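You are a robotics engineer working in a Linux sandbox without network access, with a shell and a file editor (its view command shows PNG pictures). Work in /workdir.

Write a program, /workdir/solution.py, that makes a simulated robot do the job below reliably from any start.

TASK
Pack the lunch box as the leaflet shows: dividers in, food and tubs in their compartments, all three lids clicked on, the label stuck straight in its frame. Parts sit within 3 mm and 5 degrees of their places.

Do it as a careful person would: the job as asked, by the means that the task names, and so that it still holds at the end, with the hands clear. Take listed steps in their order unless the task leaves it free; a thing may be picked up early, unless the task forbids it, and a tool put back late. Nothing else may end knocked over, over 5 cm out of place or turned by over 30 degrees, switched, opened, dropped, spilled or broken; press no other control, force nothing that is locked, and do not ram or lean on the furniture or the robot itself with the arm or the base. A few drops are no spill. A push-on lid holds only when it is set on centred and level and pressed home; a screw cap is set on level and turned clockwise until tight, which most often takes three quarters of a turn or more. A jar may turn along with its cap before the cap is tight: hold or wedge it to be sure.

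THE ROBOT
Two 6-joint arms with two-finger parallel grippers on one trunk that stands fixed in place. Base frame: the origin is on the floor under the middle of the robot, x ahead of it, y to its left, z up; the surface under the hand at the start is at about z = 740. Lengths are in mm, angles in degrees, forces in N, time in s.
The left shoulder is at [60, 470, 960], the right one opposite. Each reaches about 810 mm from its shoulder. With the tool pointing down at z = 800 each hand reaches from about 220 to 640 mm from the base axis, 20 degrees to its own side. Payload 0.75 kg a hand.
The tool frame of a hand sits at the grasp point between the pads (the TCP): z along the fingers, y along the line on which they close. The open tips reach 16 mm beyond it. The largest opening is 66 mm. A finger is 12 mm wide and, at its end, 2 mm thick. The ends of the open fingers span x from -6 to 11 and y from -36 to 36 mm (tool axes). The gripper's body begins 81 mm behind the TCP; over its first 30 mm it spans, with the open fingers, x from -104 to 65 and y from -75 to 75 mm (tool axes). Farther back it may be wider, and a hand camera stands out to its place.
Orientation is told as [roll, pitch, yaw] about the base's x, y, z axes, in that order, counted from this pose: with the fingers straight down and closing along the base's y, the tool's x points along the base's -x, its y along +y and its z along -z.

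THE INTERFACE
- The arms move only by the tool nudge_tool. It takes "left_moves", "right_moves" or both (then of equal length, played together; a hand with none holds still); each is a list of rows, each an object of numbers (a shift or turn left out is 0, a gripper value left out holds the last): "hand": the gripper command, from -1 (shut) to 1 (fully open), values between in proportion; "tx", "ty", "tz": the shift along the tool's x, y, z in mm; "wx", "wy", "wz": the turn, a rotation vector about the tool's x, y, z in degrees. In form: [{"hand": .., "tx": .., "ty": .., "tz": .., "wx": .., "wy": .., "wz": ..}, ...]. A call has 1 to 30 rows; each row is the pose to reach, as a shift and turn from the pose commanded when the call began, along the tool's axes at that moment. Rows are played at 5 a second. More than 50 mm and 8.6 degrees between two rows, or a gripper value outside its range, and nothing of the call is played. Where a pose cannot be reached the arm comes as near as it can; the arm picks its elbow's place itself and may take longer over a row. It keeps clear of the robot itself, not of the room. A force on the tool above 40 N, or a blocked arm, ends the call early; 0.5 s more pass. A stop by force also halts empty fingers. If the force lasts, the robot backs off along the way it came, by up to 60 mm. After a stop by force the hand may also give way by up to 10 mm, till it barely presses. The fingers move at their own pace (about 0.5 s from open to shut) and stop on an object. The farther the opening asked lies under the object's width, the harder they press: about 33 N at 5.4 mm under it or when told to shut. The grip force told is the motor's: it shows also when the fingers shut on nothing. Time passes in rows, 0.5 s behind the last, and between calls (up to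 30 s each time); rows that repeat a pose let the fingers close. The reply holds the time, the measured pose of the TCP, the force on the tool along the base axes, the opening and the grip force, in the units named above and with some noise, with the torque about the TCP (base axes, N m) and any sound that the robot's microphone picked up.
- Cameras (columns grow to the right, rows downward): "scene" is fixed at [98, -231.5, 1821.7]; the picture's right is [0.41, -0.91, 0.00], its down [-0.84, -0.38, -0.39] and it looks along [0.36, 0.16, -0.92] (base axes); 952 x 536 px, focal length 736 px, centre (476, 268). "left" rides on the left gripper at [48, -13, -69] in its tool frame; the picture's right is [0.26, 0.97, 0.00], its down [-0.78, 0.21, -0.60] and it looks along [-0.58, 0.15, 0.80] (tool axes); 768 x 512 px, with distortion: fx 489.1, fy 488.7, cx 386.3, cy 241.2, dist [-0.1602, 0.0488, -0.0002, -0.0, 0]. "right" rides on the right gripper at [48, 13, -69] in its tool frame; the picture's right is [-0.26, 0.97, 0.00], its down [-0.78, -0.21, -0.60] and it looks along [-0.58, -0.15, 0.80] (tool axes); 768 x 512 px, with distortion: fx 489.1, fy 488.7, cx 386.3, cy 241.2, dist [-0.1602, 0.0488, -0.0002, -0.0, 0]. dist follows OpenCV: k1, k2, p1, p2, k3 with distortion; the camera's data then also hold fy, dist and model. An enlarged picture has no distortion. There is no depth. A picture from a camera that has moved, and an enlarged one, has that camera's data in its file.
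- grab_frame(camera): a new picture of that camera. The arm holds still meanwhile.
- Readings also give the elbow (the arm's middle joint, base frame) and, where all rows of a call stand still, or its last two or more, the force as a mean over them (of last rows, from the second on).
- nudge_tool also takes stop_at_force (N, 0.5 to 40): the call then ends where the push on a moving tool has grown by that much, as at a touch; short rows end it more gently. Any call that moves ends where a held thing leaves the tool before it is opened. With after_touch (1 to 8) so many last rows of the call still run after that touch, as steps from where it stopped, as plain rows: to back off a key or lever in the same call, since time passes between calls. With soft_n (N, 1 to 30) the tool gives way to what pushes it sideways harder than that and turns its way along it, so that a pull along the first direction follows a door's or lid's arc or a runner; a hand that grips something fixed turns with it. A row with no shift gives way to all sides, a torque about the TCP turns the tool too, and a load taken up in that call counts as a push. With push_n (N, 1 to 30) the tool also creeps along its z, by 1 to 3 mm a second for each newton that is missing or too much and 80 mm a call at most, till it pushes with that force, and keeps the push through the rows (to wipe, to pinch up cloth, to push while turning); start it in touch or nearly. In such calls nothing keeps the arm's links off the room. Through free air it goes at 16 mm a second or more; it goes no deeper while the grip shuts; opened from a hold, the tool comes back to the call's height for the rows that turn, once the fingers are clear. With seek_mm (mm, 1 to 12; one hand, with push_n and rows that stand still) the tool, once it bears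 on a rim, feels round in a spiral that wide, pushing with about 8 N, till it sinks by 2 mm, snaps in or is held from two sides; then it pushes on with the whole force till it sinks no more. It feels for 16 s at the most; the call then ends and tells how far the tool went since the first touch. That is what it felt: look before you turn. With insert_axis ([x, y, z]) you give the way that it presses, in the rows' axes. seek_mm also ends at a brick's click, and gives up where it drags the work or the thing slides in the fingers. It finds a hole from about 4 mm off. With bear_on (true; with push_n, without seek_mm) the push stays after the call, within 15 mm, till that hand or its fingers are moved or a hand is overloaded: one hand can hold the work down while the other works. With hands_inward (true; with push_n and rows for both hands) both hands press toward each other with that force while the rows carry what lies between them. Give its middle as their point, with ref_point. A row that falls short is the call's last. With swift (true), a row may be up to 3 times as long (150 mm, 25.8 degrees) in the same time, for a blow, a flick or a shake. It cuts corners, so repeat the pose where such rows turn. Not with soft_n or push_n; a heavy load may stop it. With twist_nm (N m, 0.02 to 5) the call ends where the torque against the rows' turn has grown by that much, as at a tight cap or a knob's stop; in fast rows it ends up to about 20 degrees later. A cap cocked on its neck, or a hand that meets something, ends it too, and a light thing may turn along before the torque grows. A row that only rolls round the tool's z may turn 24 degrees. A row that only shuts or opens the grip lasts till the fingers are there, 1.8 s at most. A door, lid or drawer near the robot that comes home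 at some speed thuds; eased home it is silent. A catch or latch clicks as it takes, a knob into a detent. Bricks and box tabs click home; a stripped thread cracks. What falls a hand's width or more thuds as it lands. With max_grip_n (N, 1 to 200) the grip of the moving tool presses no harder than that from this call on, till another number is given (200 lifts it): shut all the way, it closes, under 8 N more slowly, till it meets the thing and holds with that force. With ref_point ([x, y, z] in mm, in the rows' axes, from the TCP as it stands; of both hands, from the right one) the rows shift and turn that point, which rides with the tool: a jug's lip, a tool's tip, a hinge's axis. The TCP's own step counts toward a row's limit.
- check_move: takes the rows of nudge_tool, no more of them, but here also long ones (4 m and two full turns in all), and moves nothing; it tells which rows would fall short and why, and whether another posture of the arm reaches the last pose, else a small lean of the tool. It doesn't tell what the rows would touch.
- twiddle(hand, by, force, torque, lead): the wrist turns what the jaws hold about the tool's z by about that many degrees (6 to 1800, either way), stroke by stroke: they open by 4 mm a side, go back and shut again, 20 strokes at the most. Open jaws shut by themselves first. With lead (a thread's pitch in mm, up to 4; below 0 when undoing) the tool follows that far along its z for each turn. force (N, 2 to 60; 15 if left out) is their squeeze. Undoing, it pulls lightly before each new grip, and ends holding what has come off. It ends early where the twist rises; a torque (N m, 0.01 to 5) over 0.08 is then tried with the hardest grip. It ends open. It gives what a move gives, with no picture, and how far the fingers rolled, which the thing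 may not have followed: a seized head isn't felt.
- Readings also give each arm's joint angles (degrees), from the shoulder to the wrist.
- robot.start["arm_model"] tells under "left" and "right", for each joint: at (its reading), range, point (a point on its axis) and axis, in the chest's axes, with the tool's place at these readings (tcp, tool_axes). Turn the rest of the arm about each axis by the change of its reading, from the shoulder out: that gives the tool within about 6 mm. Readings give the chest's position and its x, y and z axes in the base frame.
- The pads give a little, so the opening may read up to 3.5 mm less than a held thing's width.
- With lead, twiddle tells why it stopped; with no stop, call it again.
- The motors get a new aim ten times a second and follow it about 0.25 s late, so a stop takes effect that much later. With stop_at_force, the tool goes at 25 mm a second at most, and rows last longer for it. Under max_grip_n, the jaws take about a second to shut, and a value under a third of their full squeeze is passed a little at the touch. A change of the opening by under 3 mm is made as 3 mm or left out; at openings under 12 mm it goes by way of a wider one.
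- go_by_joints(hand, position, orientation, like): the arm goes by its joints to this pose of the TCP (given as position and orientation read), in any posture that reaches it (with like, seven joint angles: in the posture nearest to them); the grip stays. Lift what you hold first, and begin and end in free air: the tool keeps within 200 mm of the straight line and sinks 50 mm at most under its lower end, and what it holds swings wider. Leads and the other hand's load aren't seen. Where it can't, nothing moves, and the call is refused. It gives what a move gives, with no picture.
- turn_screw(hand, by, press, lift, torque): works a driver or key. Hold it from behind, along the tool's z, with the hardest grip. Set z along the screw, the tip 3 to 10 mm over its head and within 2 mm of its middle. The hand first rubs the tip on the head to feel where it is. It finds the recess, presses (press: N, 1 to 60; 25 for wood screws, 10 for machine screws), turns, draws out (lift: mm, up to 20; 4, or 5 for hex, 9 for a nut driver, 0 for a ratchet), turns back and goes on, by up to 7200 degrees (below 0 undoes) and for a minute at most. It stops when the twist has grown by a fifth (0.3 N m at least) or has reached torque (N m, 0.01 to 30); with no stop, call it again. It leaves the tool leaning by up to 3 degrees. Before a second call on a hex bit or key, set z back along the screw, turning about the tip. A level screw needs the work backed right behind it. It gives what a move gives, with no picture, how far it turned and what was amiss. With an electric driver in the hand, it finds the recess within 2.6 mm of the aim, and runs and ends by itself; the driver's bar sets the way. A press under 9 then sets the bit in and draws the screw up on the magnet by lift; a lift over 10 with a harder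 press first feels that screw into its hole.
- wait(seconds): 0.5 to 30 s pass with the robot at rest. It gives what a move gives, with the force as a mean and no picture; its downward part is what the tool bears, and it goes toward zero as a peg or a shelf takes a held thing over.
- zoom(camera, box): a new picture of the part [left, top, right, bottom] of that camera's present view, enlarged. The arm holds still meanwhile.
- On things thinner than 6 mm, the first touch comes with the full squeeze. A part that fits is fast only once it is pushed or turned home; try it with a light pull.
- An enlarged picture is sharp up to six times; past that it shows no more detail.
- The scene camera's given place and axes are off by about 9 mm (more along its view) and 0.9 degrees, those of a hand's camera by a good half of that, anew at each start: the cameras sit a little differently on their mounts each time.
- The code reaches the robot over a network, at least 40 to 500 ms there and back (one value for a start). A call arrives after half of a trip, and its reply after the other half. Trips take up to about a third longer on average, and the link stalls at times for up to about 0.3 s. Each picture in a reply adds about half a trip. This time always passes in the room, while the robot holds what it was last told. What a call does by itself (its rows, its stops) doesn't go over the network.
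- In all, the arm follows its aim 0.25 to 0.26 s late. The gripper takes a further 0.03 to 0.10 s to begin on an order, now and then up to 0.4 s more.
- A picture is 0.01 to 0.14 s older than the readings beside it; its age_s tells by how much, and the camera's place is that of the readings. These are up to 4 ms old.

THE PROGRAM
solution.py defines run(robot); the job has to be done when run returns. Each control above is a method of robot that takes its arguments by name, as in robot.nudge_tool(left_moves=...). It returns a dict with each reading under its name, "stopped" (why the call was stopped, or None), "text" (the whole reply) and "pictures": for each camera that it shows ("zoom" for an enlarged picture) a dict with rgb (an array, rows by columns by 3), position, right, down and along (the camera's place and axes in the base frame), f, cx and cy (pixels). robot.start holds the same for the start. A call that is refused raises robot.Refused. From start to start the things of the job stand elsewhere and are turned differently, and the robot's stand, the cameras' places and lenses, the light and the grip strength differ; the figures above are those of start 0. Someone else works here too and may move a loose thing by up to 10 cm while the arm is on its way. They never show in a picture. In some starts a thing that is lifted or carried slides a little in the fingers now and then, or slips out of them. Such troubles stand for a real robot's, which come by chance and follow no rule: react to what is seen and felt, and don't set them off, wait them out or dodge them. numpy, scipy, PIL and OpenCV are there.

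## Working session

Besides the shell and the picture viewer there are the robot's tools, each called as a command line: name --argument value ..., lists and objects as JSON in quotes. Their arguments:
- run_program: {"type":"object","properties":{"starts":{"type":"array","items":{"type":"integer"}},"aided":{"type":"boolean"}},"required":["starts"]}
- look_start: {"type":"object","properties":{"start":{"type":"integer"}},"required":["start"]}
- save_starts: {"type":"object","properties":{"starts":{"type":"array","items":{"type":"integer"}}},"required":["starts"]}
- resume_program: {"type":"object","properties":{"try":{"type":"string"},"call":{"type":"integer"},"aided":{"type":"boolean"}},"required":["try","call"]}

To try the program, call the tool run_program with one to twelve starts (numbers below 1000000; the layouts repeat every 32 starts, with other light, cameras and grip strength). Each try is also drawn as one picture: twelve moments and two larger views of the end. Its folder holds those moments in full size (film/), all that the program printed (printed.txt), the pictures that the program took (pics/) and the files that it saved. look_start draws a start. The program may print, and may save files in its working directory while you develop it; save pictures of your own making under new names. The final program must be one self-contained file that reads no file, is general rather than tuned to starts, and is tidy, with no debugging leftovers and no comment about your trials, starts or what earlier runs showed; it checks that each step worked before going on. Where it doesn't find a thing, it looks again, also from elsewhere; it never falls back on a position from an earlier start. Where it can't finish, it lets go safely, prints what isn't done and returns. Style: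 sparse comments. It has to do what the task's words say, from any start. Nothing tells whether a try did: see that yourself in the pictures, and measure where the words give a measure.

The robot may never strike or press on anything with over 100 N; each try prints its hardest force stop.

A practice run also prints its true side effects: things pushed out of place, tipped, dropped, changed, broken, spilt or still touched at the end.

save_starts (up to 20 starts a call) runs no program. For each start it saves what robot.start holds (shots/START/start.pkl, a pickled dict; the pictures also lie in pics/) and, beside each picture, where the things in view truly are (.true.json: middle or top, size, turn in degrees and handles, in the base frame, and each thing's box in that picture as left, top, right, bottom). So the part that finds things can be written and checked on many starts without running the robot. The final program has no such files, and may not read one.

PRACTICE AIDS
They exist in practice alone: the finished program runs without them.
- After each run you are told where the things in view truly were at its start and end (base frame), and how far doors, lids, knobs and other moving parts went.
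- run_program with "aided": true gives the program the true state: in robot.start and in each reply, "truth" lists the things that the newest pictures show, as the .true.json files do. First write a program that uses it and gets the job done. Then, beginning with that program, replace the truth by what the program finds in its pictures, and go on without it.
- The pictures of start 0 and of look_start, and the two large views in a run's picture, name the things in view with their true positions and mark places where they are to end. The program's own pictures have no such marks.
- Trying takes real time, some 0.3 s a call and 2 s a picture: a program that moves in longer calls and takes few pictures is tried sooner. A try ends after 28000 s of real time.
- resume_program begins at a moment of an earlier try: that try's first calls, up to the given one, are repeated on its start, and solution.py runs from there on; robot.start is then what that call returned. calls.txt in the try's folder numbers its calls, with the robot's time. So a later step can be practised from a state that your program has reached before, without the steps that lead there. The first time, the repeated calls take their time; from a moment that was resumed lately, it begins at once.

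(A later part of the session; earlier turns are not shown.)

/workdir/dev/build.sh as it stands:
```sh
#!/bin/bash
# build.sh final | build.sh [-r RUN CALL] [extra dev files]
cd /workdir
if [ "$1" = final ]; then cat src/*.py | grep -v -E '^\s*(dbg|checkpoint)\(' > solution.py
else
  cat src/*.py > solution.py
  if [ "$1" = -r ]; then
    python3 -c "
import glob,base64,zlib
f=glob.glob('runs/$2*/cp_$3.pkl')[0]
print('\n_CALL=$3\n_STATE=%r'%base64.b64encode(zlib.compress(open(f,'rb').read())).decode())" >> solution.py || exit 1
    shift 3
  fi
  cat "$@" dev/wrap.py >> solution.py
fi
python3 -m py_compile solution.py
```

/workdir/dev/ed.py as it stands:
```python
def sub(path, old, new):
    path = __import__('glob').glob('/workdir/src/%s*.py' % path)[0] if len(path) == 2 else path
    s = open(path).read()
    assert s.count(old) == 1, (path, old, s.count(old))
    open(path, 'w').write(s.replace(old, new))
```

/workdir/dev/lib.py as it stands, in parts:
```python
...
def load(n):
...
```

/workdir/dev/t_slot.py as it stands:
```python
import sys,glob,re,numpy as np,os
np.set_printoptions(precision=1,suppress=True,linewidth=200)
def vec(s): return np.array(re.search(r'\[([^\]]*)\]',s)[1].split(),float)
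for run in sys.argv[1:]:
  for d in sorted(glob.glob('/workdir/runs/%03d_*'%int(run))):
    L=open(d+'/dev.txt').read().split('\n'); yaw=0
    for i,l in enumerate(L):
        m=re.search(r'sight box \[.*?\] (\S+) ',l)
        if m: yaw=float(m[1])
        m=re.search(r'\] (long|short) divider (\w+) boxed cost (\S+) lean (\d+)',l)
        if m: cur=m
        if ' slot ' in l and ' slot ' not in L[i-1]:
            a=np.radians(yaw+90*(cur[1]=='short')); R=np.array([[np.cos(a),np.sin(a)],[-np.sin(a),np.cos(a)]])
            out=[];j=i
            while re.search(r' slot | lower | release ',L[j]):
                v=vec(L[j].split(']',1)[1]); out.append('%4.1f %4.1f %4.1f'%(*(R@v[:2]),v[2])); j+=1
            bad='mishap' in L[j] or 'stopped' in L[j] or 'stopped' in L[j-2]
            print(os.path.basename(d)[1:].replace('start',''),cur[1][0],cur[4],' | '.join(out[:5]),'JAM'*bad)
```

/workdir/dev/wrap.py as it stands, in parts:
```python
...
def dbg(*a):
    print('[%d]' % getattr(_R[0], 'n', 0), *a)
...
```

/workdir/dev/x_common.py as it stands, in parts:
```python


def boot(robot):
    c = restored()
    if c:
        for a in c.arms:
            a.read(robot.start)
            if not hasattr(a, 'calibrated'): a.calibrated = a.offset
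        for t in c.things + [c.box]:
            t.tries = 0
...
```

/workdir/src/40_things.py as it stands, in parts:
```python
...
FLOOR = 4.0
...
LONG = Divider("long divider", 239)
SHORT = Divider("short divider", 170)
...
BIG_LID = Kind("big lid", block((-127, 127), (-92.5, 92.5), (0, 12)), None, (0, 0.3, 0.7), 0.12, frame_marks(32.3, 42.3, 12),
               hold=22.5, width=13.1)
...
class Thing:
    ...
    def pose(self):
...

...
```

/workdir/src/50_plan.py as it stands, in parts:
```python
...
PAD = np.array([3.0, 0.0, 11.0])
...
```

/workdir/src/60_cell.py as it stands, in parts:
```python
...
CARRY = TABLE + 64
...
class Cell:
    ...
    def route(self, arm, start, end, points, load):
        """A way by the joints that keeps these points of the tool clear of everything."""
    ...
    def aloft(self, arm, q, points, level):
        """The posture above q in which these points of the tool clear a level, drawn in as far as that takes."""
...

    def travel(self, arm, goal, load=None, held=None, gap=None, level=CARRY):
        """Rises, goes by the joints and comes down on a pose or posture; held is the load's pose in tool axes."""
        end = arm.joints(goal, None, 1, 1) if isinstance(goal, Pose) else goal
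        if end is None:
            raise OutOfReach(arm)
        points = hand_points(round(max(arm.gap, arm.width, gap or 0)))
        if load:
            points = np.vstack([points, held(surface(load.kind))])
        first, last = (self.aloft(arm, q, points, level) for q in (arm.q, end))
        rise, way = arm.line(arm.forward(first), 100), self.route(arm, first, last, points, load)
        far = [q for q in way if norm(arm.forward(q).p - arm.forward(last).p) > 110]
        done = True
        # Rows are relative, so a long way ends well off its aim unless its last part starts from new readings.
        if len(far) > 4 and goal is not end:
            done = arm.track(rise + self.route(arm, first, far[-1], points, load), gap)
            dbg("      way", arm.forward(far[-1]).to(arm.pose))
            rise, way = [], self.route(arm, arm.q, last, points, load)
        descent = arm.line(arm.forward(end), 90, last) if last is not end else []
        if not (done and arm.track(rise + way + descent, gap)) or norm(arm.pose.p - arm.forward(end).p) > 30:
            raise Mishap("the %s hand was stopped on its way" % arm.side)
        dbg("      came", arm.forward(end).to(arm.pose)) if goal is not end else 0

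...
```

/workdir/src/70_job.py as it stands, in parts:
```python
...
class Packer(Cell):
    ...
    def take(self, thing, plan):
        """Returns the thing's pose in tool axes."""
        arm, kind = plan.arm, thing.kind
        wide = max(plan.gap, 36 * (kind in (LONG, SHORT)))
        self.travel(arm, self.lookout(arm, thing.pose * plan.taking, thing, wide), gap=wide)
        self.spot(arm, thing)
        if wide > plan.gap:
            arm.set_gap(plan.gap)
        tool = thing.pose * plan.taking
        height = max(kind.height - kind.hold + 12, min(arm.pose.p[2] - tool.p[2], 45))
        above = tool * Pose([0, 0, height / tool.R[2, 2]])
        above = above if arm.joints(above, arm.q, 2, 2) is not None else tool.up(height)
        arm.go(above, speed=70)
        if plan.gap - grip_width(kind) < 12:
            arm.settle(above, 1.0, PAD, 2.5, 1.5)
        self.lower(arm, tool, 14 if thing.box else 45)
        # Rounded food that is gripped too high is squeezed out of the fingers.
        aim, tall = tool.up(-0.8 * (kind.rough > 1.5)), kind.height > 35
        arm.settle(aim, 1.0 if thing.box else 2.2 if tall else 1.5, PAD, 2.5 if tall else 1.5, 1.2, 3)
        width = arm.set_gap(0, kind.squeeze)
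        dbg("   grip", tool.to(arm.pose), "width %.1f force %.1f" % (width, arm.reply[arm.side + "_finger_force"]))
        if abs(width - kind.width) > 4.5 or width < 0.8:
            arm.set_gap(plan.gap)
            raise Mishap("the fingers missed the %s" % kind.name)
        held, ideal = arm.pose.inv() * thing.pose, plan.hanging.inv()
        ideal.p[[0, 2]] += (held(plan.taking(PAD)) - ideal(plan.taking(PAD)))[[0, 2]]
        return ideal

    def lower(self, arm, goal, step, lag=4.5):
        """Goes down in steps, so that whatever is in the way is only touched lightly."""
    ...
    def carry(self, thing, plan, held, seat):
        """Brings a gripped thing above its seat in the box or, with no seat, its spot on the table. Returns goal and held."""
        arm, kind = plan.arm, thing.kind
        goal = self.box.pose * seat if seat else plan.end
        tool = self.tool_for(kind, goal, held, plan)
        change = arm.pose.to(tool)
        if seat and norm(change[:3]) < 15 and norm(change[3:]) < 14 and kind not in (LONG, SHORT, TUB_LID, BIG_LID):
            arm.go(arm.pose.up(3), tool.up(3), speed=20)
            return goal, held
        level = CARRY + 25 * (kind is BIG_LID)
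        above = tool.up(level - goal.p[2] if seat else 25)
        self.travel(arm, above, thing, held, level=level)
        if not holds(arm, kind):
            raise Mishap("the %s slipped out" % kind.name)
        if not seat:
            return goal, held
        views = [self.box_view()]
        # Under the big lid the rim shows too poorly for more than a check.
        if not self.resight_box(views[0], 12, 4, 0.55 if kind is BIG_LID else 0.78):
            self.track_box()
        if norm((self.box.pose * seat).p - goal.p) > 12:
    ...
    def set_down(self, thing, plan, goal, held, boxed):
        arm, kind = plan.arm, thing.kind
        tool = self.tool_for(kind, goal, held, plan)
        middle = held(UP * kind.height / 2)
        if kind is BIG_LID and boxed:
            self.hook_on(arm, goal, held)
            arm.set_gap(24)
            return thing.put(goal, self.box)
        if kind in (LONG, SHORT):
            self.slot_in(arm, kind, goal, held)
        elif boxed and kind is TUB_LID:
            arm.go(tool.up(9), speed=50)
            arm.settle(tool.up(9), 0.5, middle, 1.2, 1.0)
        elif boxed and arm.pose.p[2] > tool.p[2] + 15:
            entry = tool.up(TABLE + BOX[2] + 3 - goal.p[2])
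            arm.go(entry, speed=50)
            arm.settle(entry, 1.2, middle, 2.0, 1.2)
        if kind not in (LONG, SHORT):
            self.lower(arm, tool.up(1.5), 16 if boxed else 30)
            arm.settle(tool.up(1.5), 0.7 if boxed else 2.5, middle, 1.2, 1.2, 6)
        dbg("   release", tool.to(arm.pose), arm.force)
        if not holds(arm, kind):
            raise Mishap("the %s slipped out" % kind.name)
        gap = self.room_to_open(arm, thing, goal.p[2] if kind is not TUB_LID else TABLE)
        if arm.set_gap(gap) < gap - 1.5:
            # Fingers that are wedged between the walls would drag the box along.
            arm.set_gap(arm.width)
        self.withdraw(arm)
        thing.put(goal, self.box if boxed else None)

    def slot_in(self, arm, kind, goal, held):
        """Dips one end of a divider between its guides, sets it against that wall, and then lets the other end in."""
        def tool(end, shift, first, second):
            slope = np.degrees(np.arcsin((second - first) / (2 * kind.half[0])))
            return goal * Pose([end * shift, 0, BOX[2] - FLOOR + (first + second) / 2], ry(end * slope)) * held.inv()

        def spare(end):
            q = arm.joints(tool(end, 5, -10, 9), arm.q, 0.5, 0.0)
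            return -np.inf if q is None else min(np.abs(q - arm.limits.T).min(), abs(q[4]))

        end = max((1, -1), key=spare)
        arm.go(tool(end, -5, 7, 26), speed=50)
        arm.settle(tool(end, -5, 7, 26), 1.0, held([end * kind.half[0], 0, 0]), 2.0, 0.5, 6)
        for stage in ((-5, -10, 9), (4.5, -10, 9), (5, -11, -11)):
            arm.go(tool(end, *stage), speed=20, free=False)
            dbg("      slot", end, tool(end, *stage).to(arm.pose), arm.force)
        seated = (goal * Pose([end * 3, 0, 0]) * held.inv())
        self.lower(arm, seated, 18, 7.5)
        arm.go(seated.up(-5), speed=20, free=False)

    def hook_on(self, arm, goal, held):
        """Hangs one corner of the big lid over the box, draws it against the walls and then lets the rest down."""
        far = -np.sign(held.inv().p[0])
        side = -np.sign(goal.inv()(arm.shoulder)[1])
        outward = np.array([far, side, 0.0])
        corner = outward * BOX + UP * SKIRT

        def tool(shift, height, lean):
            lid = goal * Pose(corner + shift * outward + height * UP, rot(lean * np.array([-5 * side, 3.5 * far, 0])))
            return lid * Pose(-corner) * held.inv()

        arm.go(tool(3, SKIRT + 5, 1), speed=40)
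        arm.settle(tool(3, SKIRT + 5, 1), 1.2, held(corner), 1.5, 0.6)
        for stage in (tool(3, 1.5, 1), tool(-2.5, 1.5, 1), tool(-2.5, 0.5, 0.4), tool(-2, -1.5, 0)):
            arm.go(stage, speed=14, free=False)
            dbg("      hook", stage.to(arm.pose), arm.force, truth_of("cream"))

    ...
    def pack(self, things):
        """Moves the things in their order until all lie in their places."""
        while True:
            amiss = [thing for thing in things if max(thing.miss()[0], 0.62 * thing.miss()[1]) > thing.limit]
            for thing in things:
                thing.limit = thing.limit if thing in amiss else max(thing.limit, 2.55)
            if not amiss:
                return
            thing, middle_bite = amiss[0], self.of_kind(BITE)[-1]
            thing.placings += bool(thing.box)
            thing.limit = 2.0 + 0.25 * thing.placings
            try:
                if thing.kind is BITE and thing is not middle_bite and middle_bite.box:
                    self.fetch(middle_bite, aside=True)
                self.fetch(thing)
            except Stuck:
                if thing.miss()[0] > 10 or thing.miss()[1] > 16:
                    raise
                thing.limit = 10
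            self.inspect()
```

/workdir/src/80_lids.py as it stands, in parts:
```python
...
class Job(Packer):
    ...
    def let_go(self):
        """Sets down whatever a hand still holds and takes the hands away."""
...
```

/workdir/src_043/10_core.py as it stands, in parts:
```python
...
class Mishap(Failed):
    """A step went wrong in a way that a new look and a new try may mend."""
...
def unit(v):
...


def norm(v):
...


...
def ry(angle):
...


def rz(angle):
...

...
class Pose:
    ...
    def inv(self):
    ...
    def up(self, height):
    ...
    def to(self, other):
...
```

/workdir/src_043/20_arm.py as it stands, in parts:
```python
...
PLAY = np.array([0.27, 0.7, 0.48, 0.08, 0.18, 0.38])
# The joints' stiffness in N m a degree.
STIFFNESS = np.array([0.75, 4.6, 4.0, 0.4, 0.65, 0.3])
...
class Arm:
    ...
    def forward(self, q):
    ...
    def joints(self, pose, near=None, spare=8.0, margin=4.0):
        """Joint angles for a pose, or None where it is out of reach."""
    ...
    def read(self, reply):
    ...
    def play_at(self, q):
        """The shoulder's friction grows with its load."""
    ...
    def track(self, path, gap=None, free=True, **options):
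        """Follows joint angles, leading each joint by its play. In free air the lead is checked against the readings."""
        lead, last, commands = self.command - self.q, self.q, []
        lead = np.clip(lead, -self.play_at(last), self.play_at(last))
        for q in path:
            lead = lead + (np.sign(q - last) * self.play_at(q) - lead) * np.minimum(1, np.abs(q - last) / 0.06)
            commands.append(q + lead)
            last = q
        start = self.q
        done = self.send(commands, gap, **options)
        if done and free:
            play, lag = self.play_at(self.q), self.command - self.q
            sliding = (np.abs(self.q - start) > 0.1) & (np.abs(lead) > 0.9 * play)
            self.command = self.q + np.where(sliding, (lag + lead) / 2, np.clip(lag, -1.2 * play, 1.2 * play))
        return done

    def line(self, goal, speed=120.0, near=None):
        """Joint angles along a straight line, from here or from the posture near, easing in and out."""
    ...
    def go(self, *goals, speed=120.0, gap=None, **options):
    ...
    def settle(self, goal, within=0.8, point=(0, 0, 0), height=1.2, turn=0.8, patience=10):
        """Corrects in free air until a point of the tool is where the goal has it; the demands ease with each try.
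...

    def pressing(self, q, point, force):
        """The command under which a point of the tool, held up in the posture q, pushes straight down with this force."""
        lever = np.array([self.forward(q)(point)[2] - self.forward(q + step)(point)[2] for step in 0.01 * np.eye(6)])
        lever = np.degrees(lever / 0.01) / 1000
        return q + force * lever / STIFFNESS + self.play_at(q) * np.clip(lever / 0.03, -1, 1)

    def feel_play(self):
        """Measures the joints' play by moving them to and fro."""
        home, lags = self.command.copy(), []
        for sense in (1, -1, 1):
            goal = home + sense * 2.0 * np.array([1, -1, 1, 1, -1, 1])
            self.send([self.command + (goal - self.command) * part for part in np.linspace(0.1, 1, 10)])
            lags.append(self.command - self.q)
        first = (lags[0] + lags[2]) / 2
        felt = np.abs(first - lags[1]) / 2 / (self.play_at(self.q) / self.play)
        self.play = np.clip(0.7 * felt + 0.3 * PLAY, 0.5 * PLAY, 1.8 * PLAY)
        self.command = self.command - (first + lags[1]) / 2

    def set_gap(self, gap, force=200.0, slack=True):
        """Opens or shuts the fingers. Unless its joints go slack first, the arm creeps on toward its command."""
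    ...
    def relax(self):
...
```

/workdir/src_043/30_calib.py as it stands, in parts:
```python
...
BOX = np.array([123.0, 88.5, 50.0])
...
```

```bash
cd /workdir; python3 - <<'EOF'
import numpy as np
np.set_printoptions(precision=2,suppress=True,linewidth=200)
A=np.load('dev/band.npy'); B=A[(A[:,0]==2)&(A[:,1]==1)]
for k in np.unique(B[:,9]):
    C=B[B[:,9]==k]
    if len(C)>3: print(int(k),'2play %.2f'%(2*C[0,4]),'+',C[C[:,2]>0,3],'-',C[C[:,2]<0,3])
fore=np.sin(np.radians(B[:,5]+B[:,6]))
X=np.c_[np.ones(len(B)),B[:,2],2*B[:,4]-1,fore-0.85,B[:,8]-1]
w=np.linalg.lstsq(X,B[:,3],rcond=None)[0]; print(w,(B[:,3]-X@w).std(),B[:,3].std())
B=A[(A[:,0]==1)&(A[:,1]==1)]
X=np.c_[np.ones(len(B)),B[:,2],2*B[:,4]-1.35]
w=np.linalg.lstsq(X,B[:,3],rcond=None)[0]; print(w,(B[:,3]-X@w).std(),B[:,3].std())
EOF
```

```text
43001 2play 1.16 + [1.17 1.13] - [0.56 0.6 ]
43005 2play 0.82 + [1.13 0.5  0.58 0.51 1.35 0.48] - [0.19 0.24 0.19 0.57]
43006 2play 1.08 + [1.14 1.04 0.73 0.69] - [0.67 0.63 0.34]
43009 2play 0.74 + [-0.13  1.1 ] - [1.16 0.6  0.63 0.32 0.76]
43012 2play 1.02 + [1.74 0.87 0.89 0.97 1.35] - [0.56 0.51 0.99 0.54 0.46]
43015 2play 0.98 + [0.46 0.32 1.15 0.87] - [0.31 0.46]
43017 2play 0.94 + [0.3] - [0.45 0.12 0.17 0.33]
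43023 2play 1.20 + [0.82 0.84] - [0.6 0.7]
43028 2play 0.78 + [0.61 0.74 0.71 0.61] - [0.43 0.52 0.3 ]
43029 2play 0.90 + [0.75] - [0.49 0.36 0.35 0.62]
43037 2play 0.82 + [1.08 0.43 0.32 0.71 0.82] - [0.21]
43129 2play 1.38 + [ 0.86  1.51 -0.1 ] - [-0.36]
45001 2play 1.04 + [0.53 0.69 1.08 1.35] - [0.55 0.55 0.68 0.51 0.56]
45004 2play 1.60 + [1.2  0.76 1.03 0.64 0.83 1.08 1.21 0.99 0.91 0.48 0.91 0.64 0.42] - [0.88 0.46 0.64 0.74 0.83 0.77 0.33 0.46 0.59 0.6  0.62 0.6  1.22 0.85 0.66 0.81]
45007 2play 0.80 + [0.71] - [1.33 0.42 0.47 0.6  0.66 0.64]
45010 2play 1.06 + [1.11 0.72 0.81 0.34] - [0.69 0.16 0.72 0.24]
45011 2play 1.14 + [0.64 0.76 0.94 1.03] - [0.28 0.71 0.9  0.8  0.58]
45018 2play 0.88 + [0.67 0.73] - [0.49 0.7  0.57 0.37 0.48]
45019 2play 0.98 + [1.03] - [-0.24  0.61  0.38]
45020 2play 0.82 + [0.19 1.33 1.15 0.84 0.78] - [0.43 0.36 0.46]
45021 2play 1.34 + [0.93 1.03 0.85 1.5  1.39 1.3  0.8  0.75 0.75] - [0.49 0.92 0.8  0.82 0.8  0.32 1.13 0.61]
45029 2play 0.92 + [0.2] - [1.09 0.4  0.53]
45104 2play 1.48 + [ 0.7 -0.3  0.9] - [-0.67 -0.43]
45119 2play 0.82 + [1.29 0.82 1.14 0.35] - [-0.23  1.65 -0.12  0.31]
[ 0.62  0.17  0.16 -0.48 -0.04] 0.34450838259100264 0.38402599967212625
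[ 1.55 -0.19  0.46] 0.4140724286042002 0.44403643196630554
```

```bash
cd /workdir; python3 dev/t_slot.py 43 45 | cut -c1-150
```

```text
43_1 l 0  0.6 -0.2 -0.6 | -0.9 -0.4  1.0 | -0.8  0.9  0.7 |  1.9 -0.4 -1.3 | -1.0  0.7  1.2 
43_1 s 0  0.8  0.8  0.1 |  2.5 -1.7  0.3 |  1.6  0.5  0.5 | -0.4 -0.4 -1.1 |  1.6  0.7  1.6 
43_1 s 0 -1.4 -1.6 -1.1 | -1.4  1.0  0.7 | -0.1 -0.3  0.6 |  0.6 -0.9  0.3 |  0.4 -0.8  1.6 
43_12 l 0  0.4 -0.1  0.5 |  1.8  1.1  0.0 |  1.1  1.7  0.7 | -0.3  1.2  0.7 | -0.4  0.7  0.7 
43_12 s 0  0.5  0.3  0.1 | -0.7  0.2 -0.0 |  0.5  1.2  1.1 |  1.4  0.8  0.2 |  0.5 -0.1  0.2 
43_12 s 0 -0.9 -0.6 -1.1 | -0.6  0.3 -0.4 | -1.0 -0.1  0.1 | -0.6 -0.3  1.1 |  2.7  0.4 14.9 JAM
43_12 s 0  0.1 -0.3 -2.1 | -2.0  0.5 -2.5 | -0.1 -0.4 -1.8 |  0.1  0.6 -1.8 |  0.1 -0.0 -0.2 
43_15 l 10 -0.2 -0.2  0.6 |  0.7  1.2  0.9 | -0.8 -0.7 -0.3 | -1.6 -0.5  0.7 | -1.4  0.1  0.6 
43_15 s 0 -0.8  0.0 -0.3 |  1.7 -1.0  1.2 |  0.3  0.7  1.0 | -0.0  1.5  0.5 | -2.5 -1.0 -0.5 
43_15 s 0 -0.5 -0.1 -0.1 | -0.9  0.4  0.7 |  0.5 -0.4  1.3 |  1.4 -0.7  1.1 | -0.4 -0.3 -0.2 
43_17 l 11 -0.7  1.2  1.1 | -0.1  0.4  1.0 | -0.3 -0.1 -0.6 | -1.8 -0.3  1.7 | -0.3 -0.3  1.3 
43_17 s 0 -1.1  0.0  0.1 |  1.6 -1.5  0.8 |  0.9  1.2  1.4 | -0.0  0.8  1.5 | -0.5 -0.1 -0.2 
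43_17 s 0  0.4  0.5  0.6 |  2.0 -0.3  1.1 |  1.4 -0.0  1.8 |  1.9  1.3  2.5 |  0.5  0.7  0.7 
43_20 l 11  0.1 -0.1  0.6 |  0.1  0.3  0.5 | -0.7 -0.8  0.2 | -0.5 -1.2  1.1 |  0.3 -0.5  0.5 
43_20 s 0 -0.9 -0.2 -0.3 |  1.7 -0.3  1.2 |  1.2  0.2  1.8 | -0.1  0.0  1.2 | -0.6  0.3 -0.2 
43_20 s 0 -0.7 -0.8  0.2 |  1.7 -0.0  0.9 |  1.1 -0.5  1.4 |  0.4  0.3  0.3 | -0.3  0.2  0.6 
43_23 l 10  0.4 -0.9 -0.2 | -0.3 -0.2  0.4 |  0.1  1.5  1.5 |  1.3  0.9  0.4 |  1.0  0.5 -0.3 
43_23 s 0  0.1 -1.0 -2.3 |  2.3 -1.2  0.1 |  2.0 -0.2  1.3 | -0.0 -0.3 -1.1 |  0.6 -0.6 -0.1 
43_23 s 0 -1.0 -0.7 -0.6 |  2.2 -1.3 -0.5 |  1.6  0.1  0.7 |  0.6 -0.1  0.2 | -0.4  0.2  0.4 
43_28 l 21 -0.3  0.8  0.7 | -2.0 -1.6 -0.2 | -1.7 -1.1  0.6 | -1.6  1.0  1.9 | -0.5  0.3 -0.2 
43_28 s 13  0.5 -1.2  1.4 |  2.8 -2.2  0.3 |  1.2 -0.8  0.9 |  1.2  0.7  3.1 |  0.1 -0.3  0.6 
43_28 s 11  1.1 -0.8  0.6 |  0.9 -0.9  0.9 |  0.1 -0.9  0.2 | -0.2 -0.3  0.8 |  0.6  0.0  0.2 
43_29 l 10  1.1 -0.8  0.3 | -1.8 -1.2  0.8 | -0.3 -0.2  1.5 | -0.3  1.9  2.5 | -0.1  0.2  0.9 
43_29 s 0 -0.1 -0.5  0.8 |  2.6 -1.4  0.8 |  1.2 -0.3  2.3 |  0.1  0.9  2.4 | -0.4 -0.3 -0.2 
43_29 s 0 -0.5 -0.3  0.1 |  2.4 -1.0  0.6 |  0.9 -0.4  1.4 |  0.2 -0.3  1.2 |  0.9  0.1  0.5 
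43_37 l 0  1.1 -0.6  0.2 | -0.0  0.4  0.8 | -0.5 -0.0  1.6 | -0.8 -0.4  1.2 | -0.5 -0.2  2.1 
43_37 s 0 -0.1 -0.5  0.1 | -1.3  0.8  0.8 | -0.5  0.1  0.0 |  1.1  0.2  3.8 |  0.3  0.1  1.3 
43_37 s 0  0.1 -0.0 -0.0 | -0.8  0.3  0.3 | -0.3 -1.0  0.4 |  0.4 -0.4  1.1 |  0.2  0.0  0.6 
43_5 l 0  0.3  0.6  1.1 |  1.1  0.7  1.9 |  1.0 -0.3  0.7 | -0.7  0.3  3.7 | -0.7  0.8  1.9 
43_5 s 0  0.1 -0.4  0.4 | -1.3  0.5  0.2 | -0.1  0.6  0.3 |  1.0 -0.2  1.1 |  1.0 -0.1  0.7 
43_5 s 0 -0.3 -0.6  0.9 | -1.1  1.3  0.3 | -0.8 -0.8  0.0 |  0.3 -1.2  1.2 |  0.2  0.9  0.3 
43_6 l 0  1.5 -1.2 -0.8 |  0.8  0.8 -0.8 |  0.4 -0.3  1.9 | -0.8 -0.1  0.5 | -0.3  0.5 -0.1 
43_6 s 0 -0.5 -1.9 -1.4 |  1.0 -1.4  0.2 |  0.6  0.6 -0.9 |  0.7  1.4 -1.1 | -0.0 -0.2  0.1 
43_6 s 0 -0.4 -1.0 -1.6 | -1.3  0.4 -1.6 | -0.5 -1.2  0.2 |  0.8 -1.3 -0.9 | -0.1 -0.2 -0.0 
43_9 l 11 -0.8 -0.3  1.3 |  2.5  1.3  0.9 | -0.8 -0.6  0.7 | -0.8 -0.6  1.5 | -0.1  0.0  0.4 
43_9 s 0 -0.7 -2.6 -0.8 |  1.7 -0.9 -1.2 |  0.8 -0.9  1.8 |  0.4 -0.1  1.8 |  0.5  0.6  0.8 
43_9 s 0 -0.1  1.3  1.8 |  2.6  0.7  1.2 |  0.6 -0.2  0.5 |  0.3  0.6  1.2 |  0.3  0.9  1.2 
45_1 l 0  0.2  1.0  1.9 | -1.0  0.2  1.3 |  0.1  0.7  1.3 | -0.2 -0.1  1.9 |  0.4 -0.1  0.2 
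45_1 s 0  0.1 -1.0  0.5 |  3.3 -2.1  0.6 |  1.6 -0.4  1.8 |  1.0  1.0  3.2 | -0.4 -0.3 -0.2 
45_1 s 0  0.4 -0.7 -0.0 | -2.5  1.5  0.1 | -1.3 -0.2 -1.0 |  0.3  0.0  0.4 | -0.2  0.4  0.2 
45_10 l 0  0.3 -0.6 -1.2 | -0.9 -1.1  0.1 |  0.3  0.6  0.8 |  0.3  1.4  0.2 |  0.4  0.3  1.2 
45_10 s 0 -0.0 -0.1 -0.2 |  2.9 -0.8 -0.2 |  1.8 -0.7  0.8 | -0.2 -0.3 -0.3 |  0.3 -0.2  0.2 
45_10 s 0 -0.0 -0.5 -0.6 |  2.2  0.0  1.1 |  1.4  0.2  0.9 |  0.3 -0.1  0.2 |  0.7  0.2  0.6 
45_11 l 21  0.1 -0.3 -0.4 |  1.7  0.6  0.7 |  1.2 -0.0 -0.3 | -0.5 -0.4  0.5 |  0.4 -0.4 -0.0 
45_11 s 16 -4.0 -0.2 -4.8 |  1.8 -1.2  1.3 |  1.0  0.6  0.1 | -0.8  0.5 -1.0 |  0.5  0.8  0.1 
45_11 s 20 -0.2  0.2 -1.1 |  1.6  0.1  1.2 |  2.0 -0.9  0.2 |  0.4 -0.4 -1.0 | -0.1 -0.4 -0.2 
45_13 l 0  1.0  0.2  0.3 | -1.0 -0.4  0.7 |  0.6 -0.5  0.1 |  0.8 -0.4  0.1 |  0.5  0.4  0.6 
45_13 s 0  0.4 -2.3 -1.6 |  3.1 -0.5  0.4 |  2.5 -0.3  0.4 |  1.8 -0.2 -0.3 |  0.9 -0.6  0.5 
45_13 s 0 -1.0 -1.5 -1.2 | -2.0 -0.0 -0.1 | -0.9  1.8  4.1 |  2.1  3.0  8.3 JAM
45_13 s 0 -0.2  0.9 -1.6 | -2.3  0.7 -2.0 | -0.7  2.0  3.0 |  1.8  3.5  7.5 JAM
45_18 l 21  0.2 -0.3  0.8 | -1.6  0.6  0.9 | -0.7 -0.1  0.8 |  0.2  0.1  0.3 | -0.1 -0.1  0.5 
45_18 s 13  0.6 -0.4  1.1 |  2.2 -1.9  1.6 |  1.2  0.1  1.8 |  0.3  0.8  2.3 |  1.0  0.2  0.4 
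45_18 s 10 -1.1 -0.4  0.8 |  2.6 -0.5  1.9 |  0.8 -0.5  1.2 |  1.7 -0.6  1.0 | -0.2 -0.3  0.5 
45_19 l 30 -0.4 -0.3  1.2 | -0.9  0.8  0.8 |  0.2 -0.6  1.0 |  1.0 -1.1  2.0 |  0.1 -0.9  0.4 
45_19 s 30  0.3 -0.3  0.6 | -2.5 -1.0 -0.2 |  0.1  0.1 -0.5 |  1.4  0.3 -0.1 |  0.8  0.7  0.1 
45_19 s 20 -2.6 -1.3 -3.0 |  3.1 -0.1  0.8 |  0.9 -0.0  1.0 |  1.6  2.9  2.1 | -2.0 -1.0 -0.5 
45_20 l 11  0.3 -1.0  1.3 |  1.1  0.6  2.0 |  0.1 -0.3  1.0 | -0.5 -0.6  2.5 |  0.0 -0.4  1.0 
45_20 s 0  0.7 -0.7  0.1 |  2.2 -1.6  0.4 |  1.7  0.6  0.6 | -0.2  0.7  0.7 |  0.5  0.4  0.6 
45_20 s 0 -1.0 -0.0  1.3 |  2.8 -1.4  1.3 |  1.8 -0.5  1.4 |  0.6 -0.6  1.5 |  0.3 -0.5  0.7 
45_21 l 0 -1.1 -0.5 -0.7 |  2.3 -0.9  1.0 |  2.0 -0.2  0.3 |  0.1 -0.3  0.6 | -0.2 -0.8  0.4 
45_21 s 0 -1.1  0.9 -1.3 | -1.7 -1.2 -1.1 | -1.3  0.2 -1.8 |  0.6 -0.0 -0.6 | -0.2 -0.6  5.8 JAM
45_21 s 0 -0.1 -0.9 -0.2 | -2.5 -2.3 -0.6 | -2.2 -2.7 -0.1 | -0.5 -2.8 -0.1 |  0.2 -2.3  5.5 
45_29 l 10  0.4  0.3  0.0 |  1.5  1.0  0.5 |  0.2  1.9  1.6 | -0.7  1.4  1.3 | -0.4  1.2  0.7 
45_29 s 0  0.3 -0.9  0.7 |  2.1 -1.2  0.3 |  1.3 -0.6  2.9 | -0.1  0.0  1.9 |  0.4 -0.2  0.6 
45_29 s 0  0.3 -0.3  0.3 |  2.3 -0.6  0.8 |  1.7 -1.3  1.3 |  1.5 -0.2  1.6 | -0.0 -1.7 -0.4 
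45_4 l 10  0.9 -1.7 -2.3 |  0.6  0.4  0.6 |  0.1 -1.8  1.0 |  0.0 -3.0 -1.9 |  0.1 -1.9 -0.8 
45_4 s 0 -0.9 -0.9 -2.3 |  2.4 -1.2  0.8 |  1.2  1.2  0.6 | -2.0 -0.6 -2.3 | -0.5  0.2 -0.6 
45_4 s 0 -1.6 -0.6 -1.4 |  0.9  1.9  1.0 |  0.5 -0.2  0.6 |  0.8 -1.4  1.1 | -0.3 -0.3  1.2 
45_7 l 21 -0.7  0.2  1.3 |  0.4 -0.4  0.2 | -0.3 -0.2  0.7 | -1.7 -0.6  1.4 | -0.7 -0.4  1.6 
45_7 s 13 -0.4 -1.3 -0.5 |  3.7 -1.1  0.5 |  2.1 -0.8  0.7 |  0.4  0.9  1.4 |  0.6  0.0 -0.7 
45_7 s 20 -0.1  0.7  0.8 |  3.3 -0.7  2.0 |  0.7 -0.9  1.4 |  0.5 -0.4  0.7 | -0.1 -0.2 -0.0 
```

```bash
cd /workdir; cp -r src src_045; python3 - <<'EOF'
exec(open('dev/ed.py').read())
# damping
sub('20','''# The joints' stiffness''','''# The share of it that a joint has to be led by while the others move too.
LEAD = np.array([0.9, 1.0, 0.72, 1.0, 1.0, 1.0])
# The joints' stiffness''')
sub('20','''            lead = lead + (np.sign(q - last) * self.play_at(q) - lead) * np.minimum(1, np.abs(q - last) / 0.06)
''','''            lead = lead + (np.sign(q - last) * LEAD * self.play_at(q) - lead) * np.minimum(1, np.abs(q - last) / 0.06)
''')
sub('20','''(np.abs(lead) > 0.9 * play)''','''(np.abs(lead) > 0.9 * LEAD * play)''')
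sub('20','''np.clip(0.7 * felt + 0.3 * PLAY, 0.5 * PLAY, 1.8 * PLAY)''','''np.clip((felt + PLAY) / 2, 0.6 * PLAY, 1.3 * PLAY)''')
# rest
sub('20','''    def pressing(self, q, point, force):''','''    def rest(self, goal, within, point, height, turn, patience):
        """Settles and lets the joints go slack, unless that keeps moving the tool off again."""
        for attempt in range(4):
            self.settle(goal, within, point, height, turn, patience)
            before = self.pose(point)
            if attempt < 3:
                self.relax()
            error = goal(point) - self.pose(point)
            if norm(self.pose(point) - before) < 1 or max(norm(error[:2]) / within, abs(error[2]) / height) < 1.5:
                return

    def pressing(self, q, point, force):''')
sub('70','''        arm.settle(aim, 1.0 if thing.box else 2.2 if tall else 1.5, PAD, 2.5 if tall else 1.5, 1.2, 3)
        width = arm.set_gap(0, kind.squeeze)
''','''        arm.rest(aim, 1.0 if thing.box else 2.2 if tall else 1.5, PAD, 2.5 if tall else 1.5, 1.2, 3)
        width = arm.set_gap(0, kind.squeeze, slack=False)
''')
sub('70','''        if abs(width - kind.width) > 4.5 or width < 0.8:
''','''        if abs(width - kind.width) > 4.5 or width < 0.8 or arm.pose(PAD)[2] - aim(PAD)[2] > 4.5:
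''')
sub('70','''            self.slot_in(arm, kind, goal, held)
        elif''','''            self.slot_in(arm, kind, goal, held)
            arm.relax()
        elif''')
sub('70','''            arm.settle(tool.up(1.5), 0.7 if boxed else 2.5, middle, 1.2, 1.2, 6)
''','''            arm.rest(tool.up(1.5), 0.7 if boxed else 2.5, middle, 1.2, 1.2, 6)
''')
sub('70','''        if arm.set_gap(gap) < gap - 1.5:''','''        if arm.set_gap(gap, slack=False) < gap - 1.5:''')
# slot_in
s=open('src/70_job.py').read()
a=s.index('    def slot_in('); b=s.index('    def hook_on(')
s=s[:a]+'''    def slot_in(self, arm, kind, goal, held):
        """Dips one end of a divider between its guides, sets it against that wall, and then lets the other end in."""
        def tool(end, shift, first, second, aside=0.0):
            slope, swing = np.degrees(np.arcsin(np.array([second - first, aside]) / (2 * kind.half[0])))
            middle = [end * shift, aside / 2, BOX[2] - FLOOR + (first + second) / 2]
            return goal * Pose(middle, rz(-end * swing) @ ry(end * slope)) * held.inv()

        def spare(end):
            q = arm.joints(tool(end, 5, -10, 9), arm.q, 0.5, 0.0)
            return -np.inf if q is None else min(np.abs(q - arm.limits.T).min(), abs(q[4]))

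        def lag(stage):
            arm.go(stage, speed=20, free=False)
            dbg("      slot", end, stage.to(arm.pose), arm.force)
            return arm.pose.p[2] - stage.p[2]

        end = max((1, -1), key=spare)
        arm.go(tool(end, -5, 7, 26), speed=50)
        arm.settle(tool(end, -5, 7, 26), 1.0, held([end * kind.half[0], 0, 0]), 2.0, 0.5, 6)
        if lag(tool(end, -5, -10, 9)) > 5:
            raise Mishap("the %s doesn't go between its guides" % kind.name)
        # Where the second end stands on the rim or on a guide, it is tried farther in and to either side.
        for push, aside in ((4.5, 0), (6, 3), (6, -3), (8, 0), (7, 5.5), (7, -5.5)):
            usual = max(0, lag(tool(end, push, -10, 9, aside))) if not aside else usual
            if aside:
                lag(tool(end, push, -10, 2, aside))
            if all(lag(tool(end, push + 0.5, *depths, aside)) < usual + 4 for depths in ((-10, -8), (-15, -15))):
                break
        else:
            raise Mishap("the %s doesn't go between its guides" % kind.name)
        seated = goal * Pose([end * 3, aside / 4, 0]) * held.inv()
        self.lower(arm, seated, 11, 8)
        arm.go(seated.up(max(-5, arm.pose.p[2] - seated.p[2] - 6)), speed=20, free=False)

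'''+s[b:]
open('src/70_job.py','w').write(s)
# carry height
sub('70','''        level = CARRY + 25 * (kind is BIG_LID)
        above = tool.up(level - goal.p[2] if seat else 25)
        self.travel(arm, above, thing, held, level=level)
''','''        # Long things hang far down once they turn in the fingers.
        level, look = (CARRY + 30, CARRY + 22) if kind in (LONG, SHORT, BIG_LID) else (CARRY + 10, CARRY)
        while look > CARRY and arm.joints(tool.up(look - goal.p[2]), None, 6, 2) is None:
            look -= 2
        above = tool.up(look - goal.p[2] if seat else 25)
        self.travel(arm, above, thing, held, level=level)
''')
sub('60','''        first, last = (self.aloft(arm, q, points, level) for q in (arm.q, end))
        rise, way = arm.line(arm.forward(first), 100), self.route(arm, first, last, points, load)
''','''        (clear, first), (ready, last) = ((self.aloft(arm, q, points, CARRY), self.aloft(arm, q, points, level))
                                         for q in (arm.q, end))
        rise, way = self.upright(arm, arm.q, clear, first), self.route(arm, first, last, points, load)
''')
sub('60','''        descent = arm.line(arm.forward(end), 90, last) if last is not end else []
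''','''        descent = self.upright(arm, last, ready, end) if last is not end else []
''')
sub('60','''    def travel(self,''','''    def upright(self, arm, start, via, end):
        """A straight way between two postures, by way of a third if that lies off it."""
        a, b, c = (arm.forward(q) for q in (start, via, end))
        if norm(np.cross(b.p - a.p, unit(c.p - a.p))) < 1:
            return arm.line(c, 95, start)
        return arm.line(b, 95, start) + arm.line(c, 95, via)

    def travel(self,''')
sub('70','''max(thing.limit, 2.55)''','''max(thing.limit, 2.3)''')
sub('70','''thing.limit = 2.0 + 0.25 * thing.placings''','''thing.limit = 1.7 + 0.25 * thing.placings''')
EOF
grep -n "track(" src/*.py
```

```text
src/20_arm.py:146:    def track(self, path, gap=None, free=True, **options):
src/20_arm.py:178:        return self.track(path, gap, **options)
src/20_arm.py:187:        return self.track(self.arc(self.q, q), gap)
src/60_cell.py:87:            done = arm.track(rise + self.route(arm, first, far[-1], points, load), gap)
src/60_cell.py:91:        if not (done and arm.track(rise + way + descent, gap)) or norm(arm.pose.p - arm.forward(end).p) > 30:
```

```bash
cd /workdir; python3 - <<'EOF'
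exec(open('dev/ed.py').read())
s=open('src/70_job.py').read()
a=s.index('        # Where the second end stands on the rim'); b=s.index('        self.lower(arm, seated, 11, 8)')
s=s[:a]+'''        usual = max(0, lag(tool(end, 4.5, -10, 9)))
        # Where the second end stands on the rim or on a guide, it is tried farther in and to either side.
        for push, aside in ((5, 0), (6.5, 3), (6.5, -3), (8.5, 0), (7, 5.5), (7, -5.5)):
            if push > 5:
                arm.go(tool(end, push, -10, 4, aside), speed=20, free=False)
            if all(lag(tool(end, push, *depths, aside)) < usual + 4 for depths in ((-10, -8), (-15, -15))):
                break
        else:
            raise Mishap("the %s doesn't go between its guides" % kind.name)
        seated = tool(end, 3, FLOOR - BOX[2], FLOOR - BOX[2], aside / 2)
'''+s[b:]
open('src/70_job.py','w').write(s)
EOF
cat > dev/x_div.py <<'EOF'


_slot = Packer.slot_in
def _bad(self, arm, kind, goal, held):
    rng = np.random.default_rng(int(abs(goal.p[0]) * 100))
    e = rng.choice([-1, 1], 3) * [2.0, 0.7, 1.5]
    yaw = rng.choice([-1, 1]) * np.degrees(4.0 / 2 / kind.half[0])
    dbg('   inject', e, yaw)
    _slot(self, arm, kind, goal, held * Pose(e, rz(yaw)))
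Packer.slot_in = _bad
def run(robot):
    c = boot(robot)
    try:
        c.pack(c.things[:3]); print('DONE')
    except (Failed, robot.Refused) as reason:
        print('FAILED', reason); _tb.print_exc(file=_sys.stdout); c.let_go()
EOF
dev/build.sh dev/x_common.py dev/x_div.py
```

```text
(no output)
```

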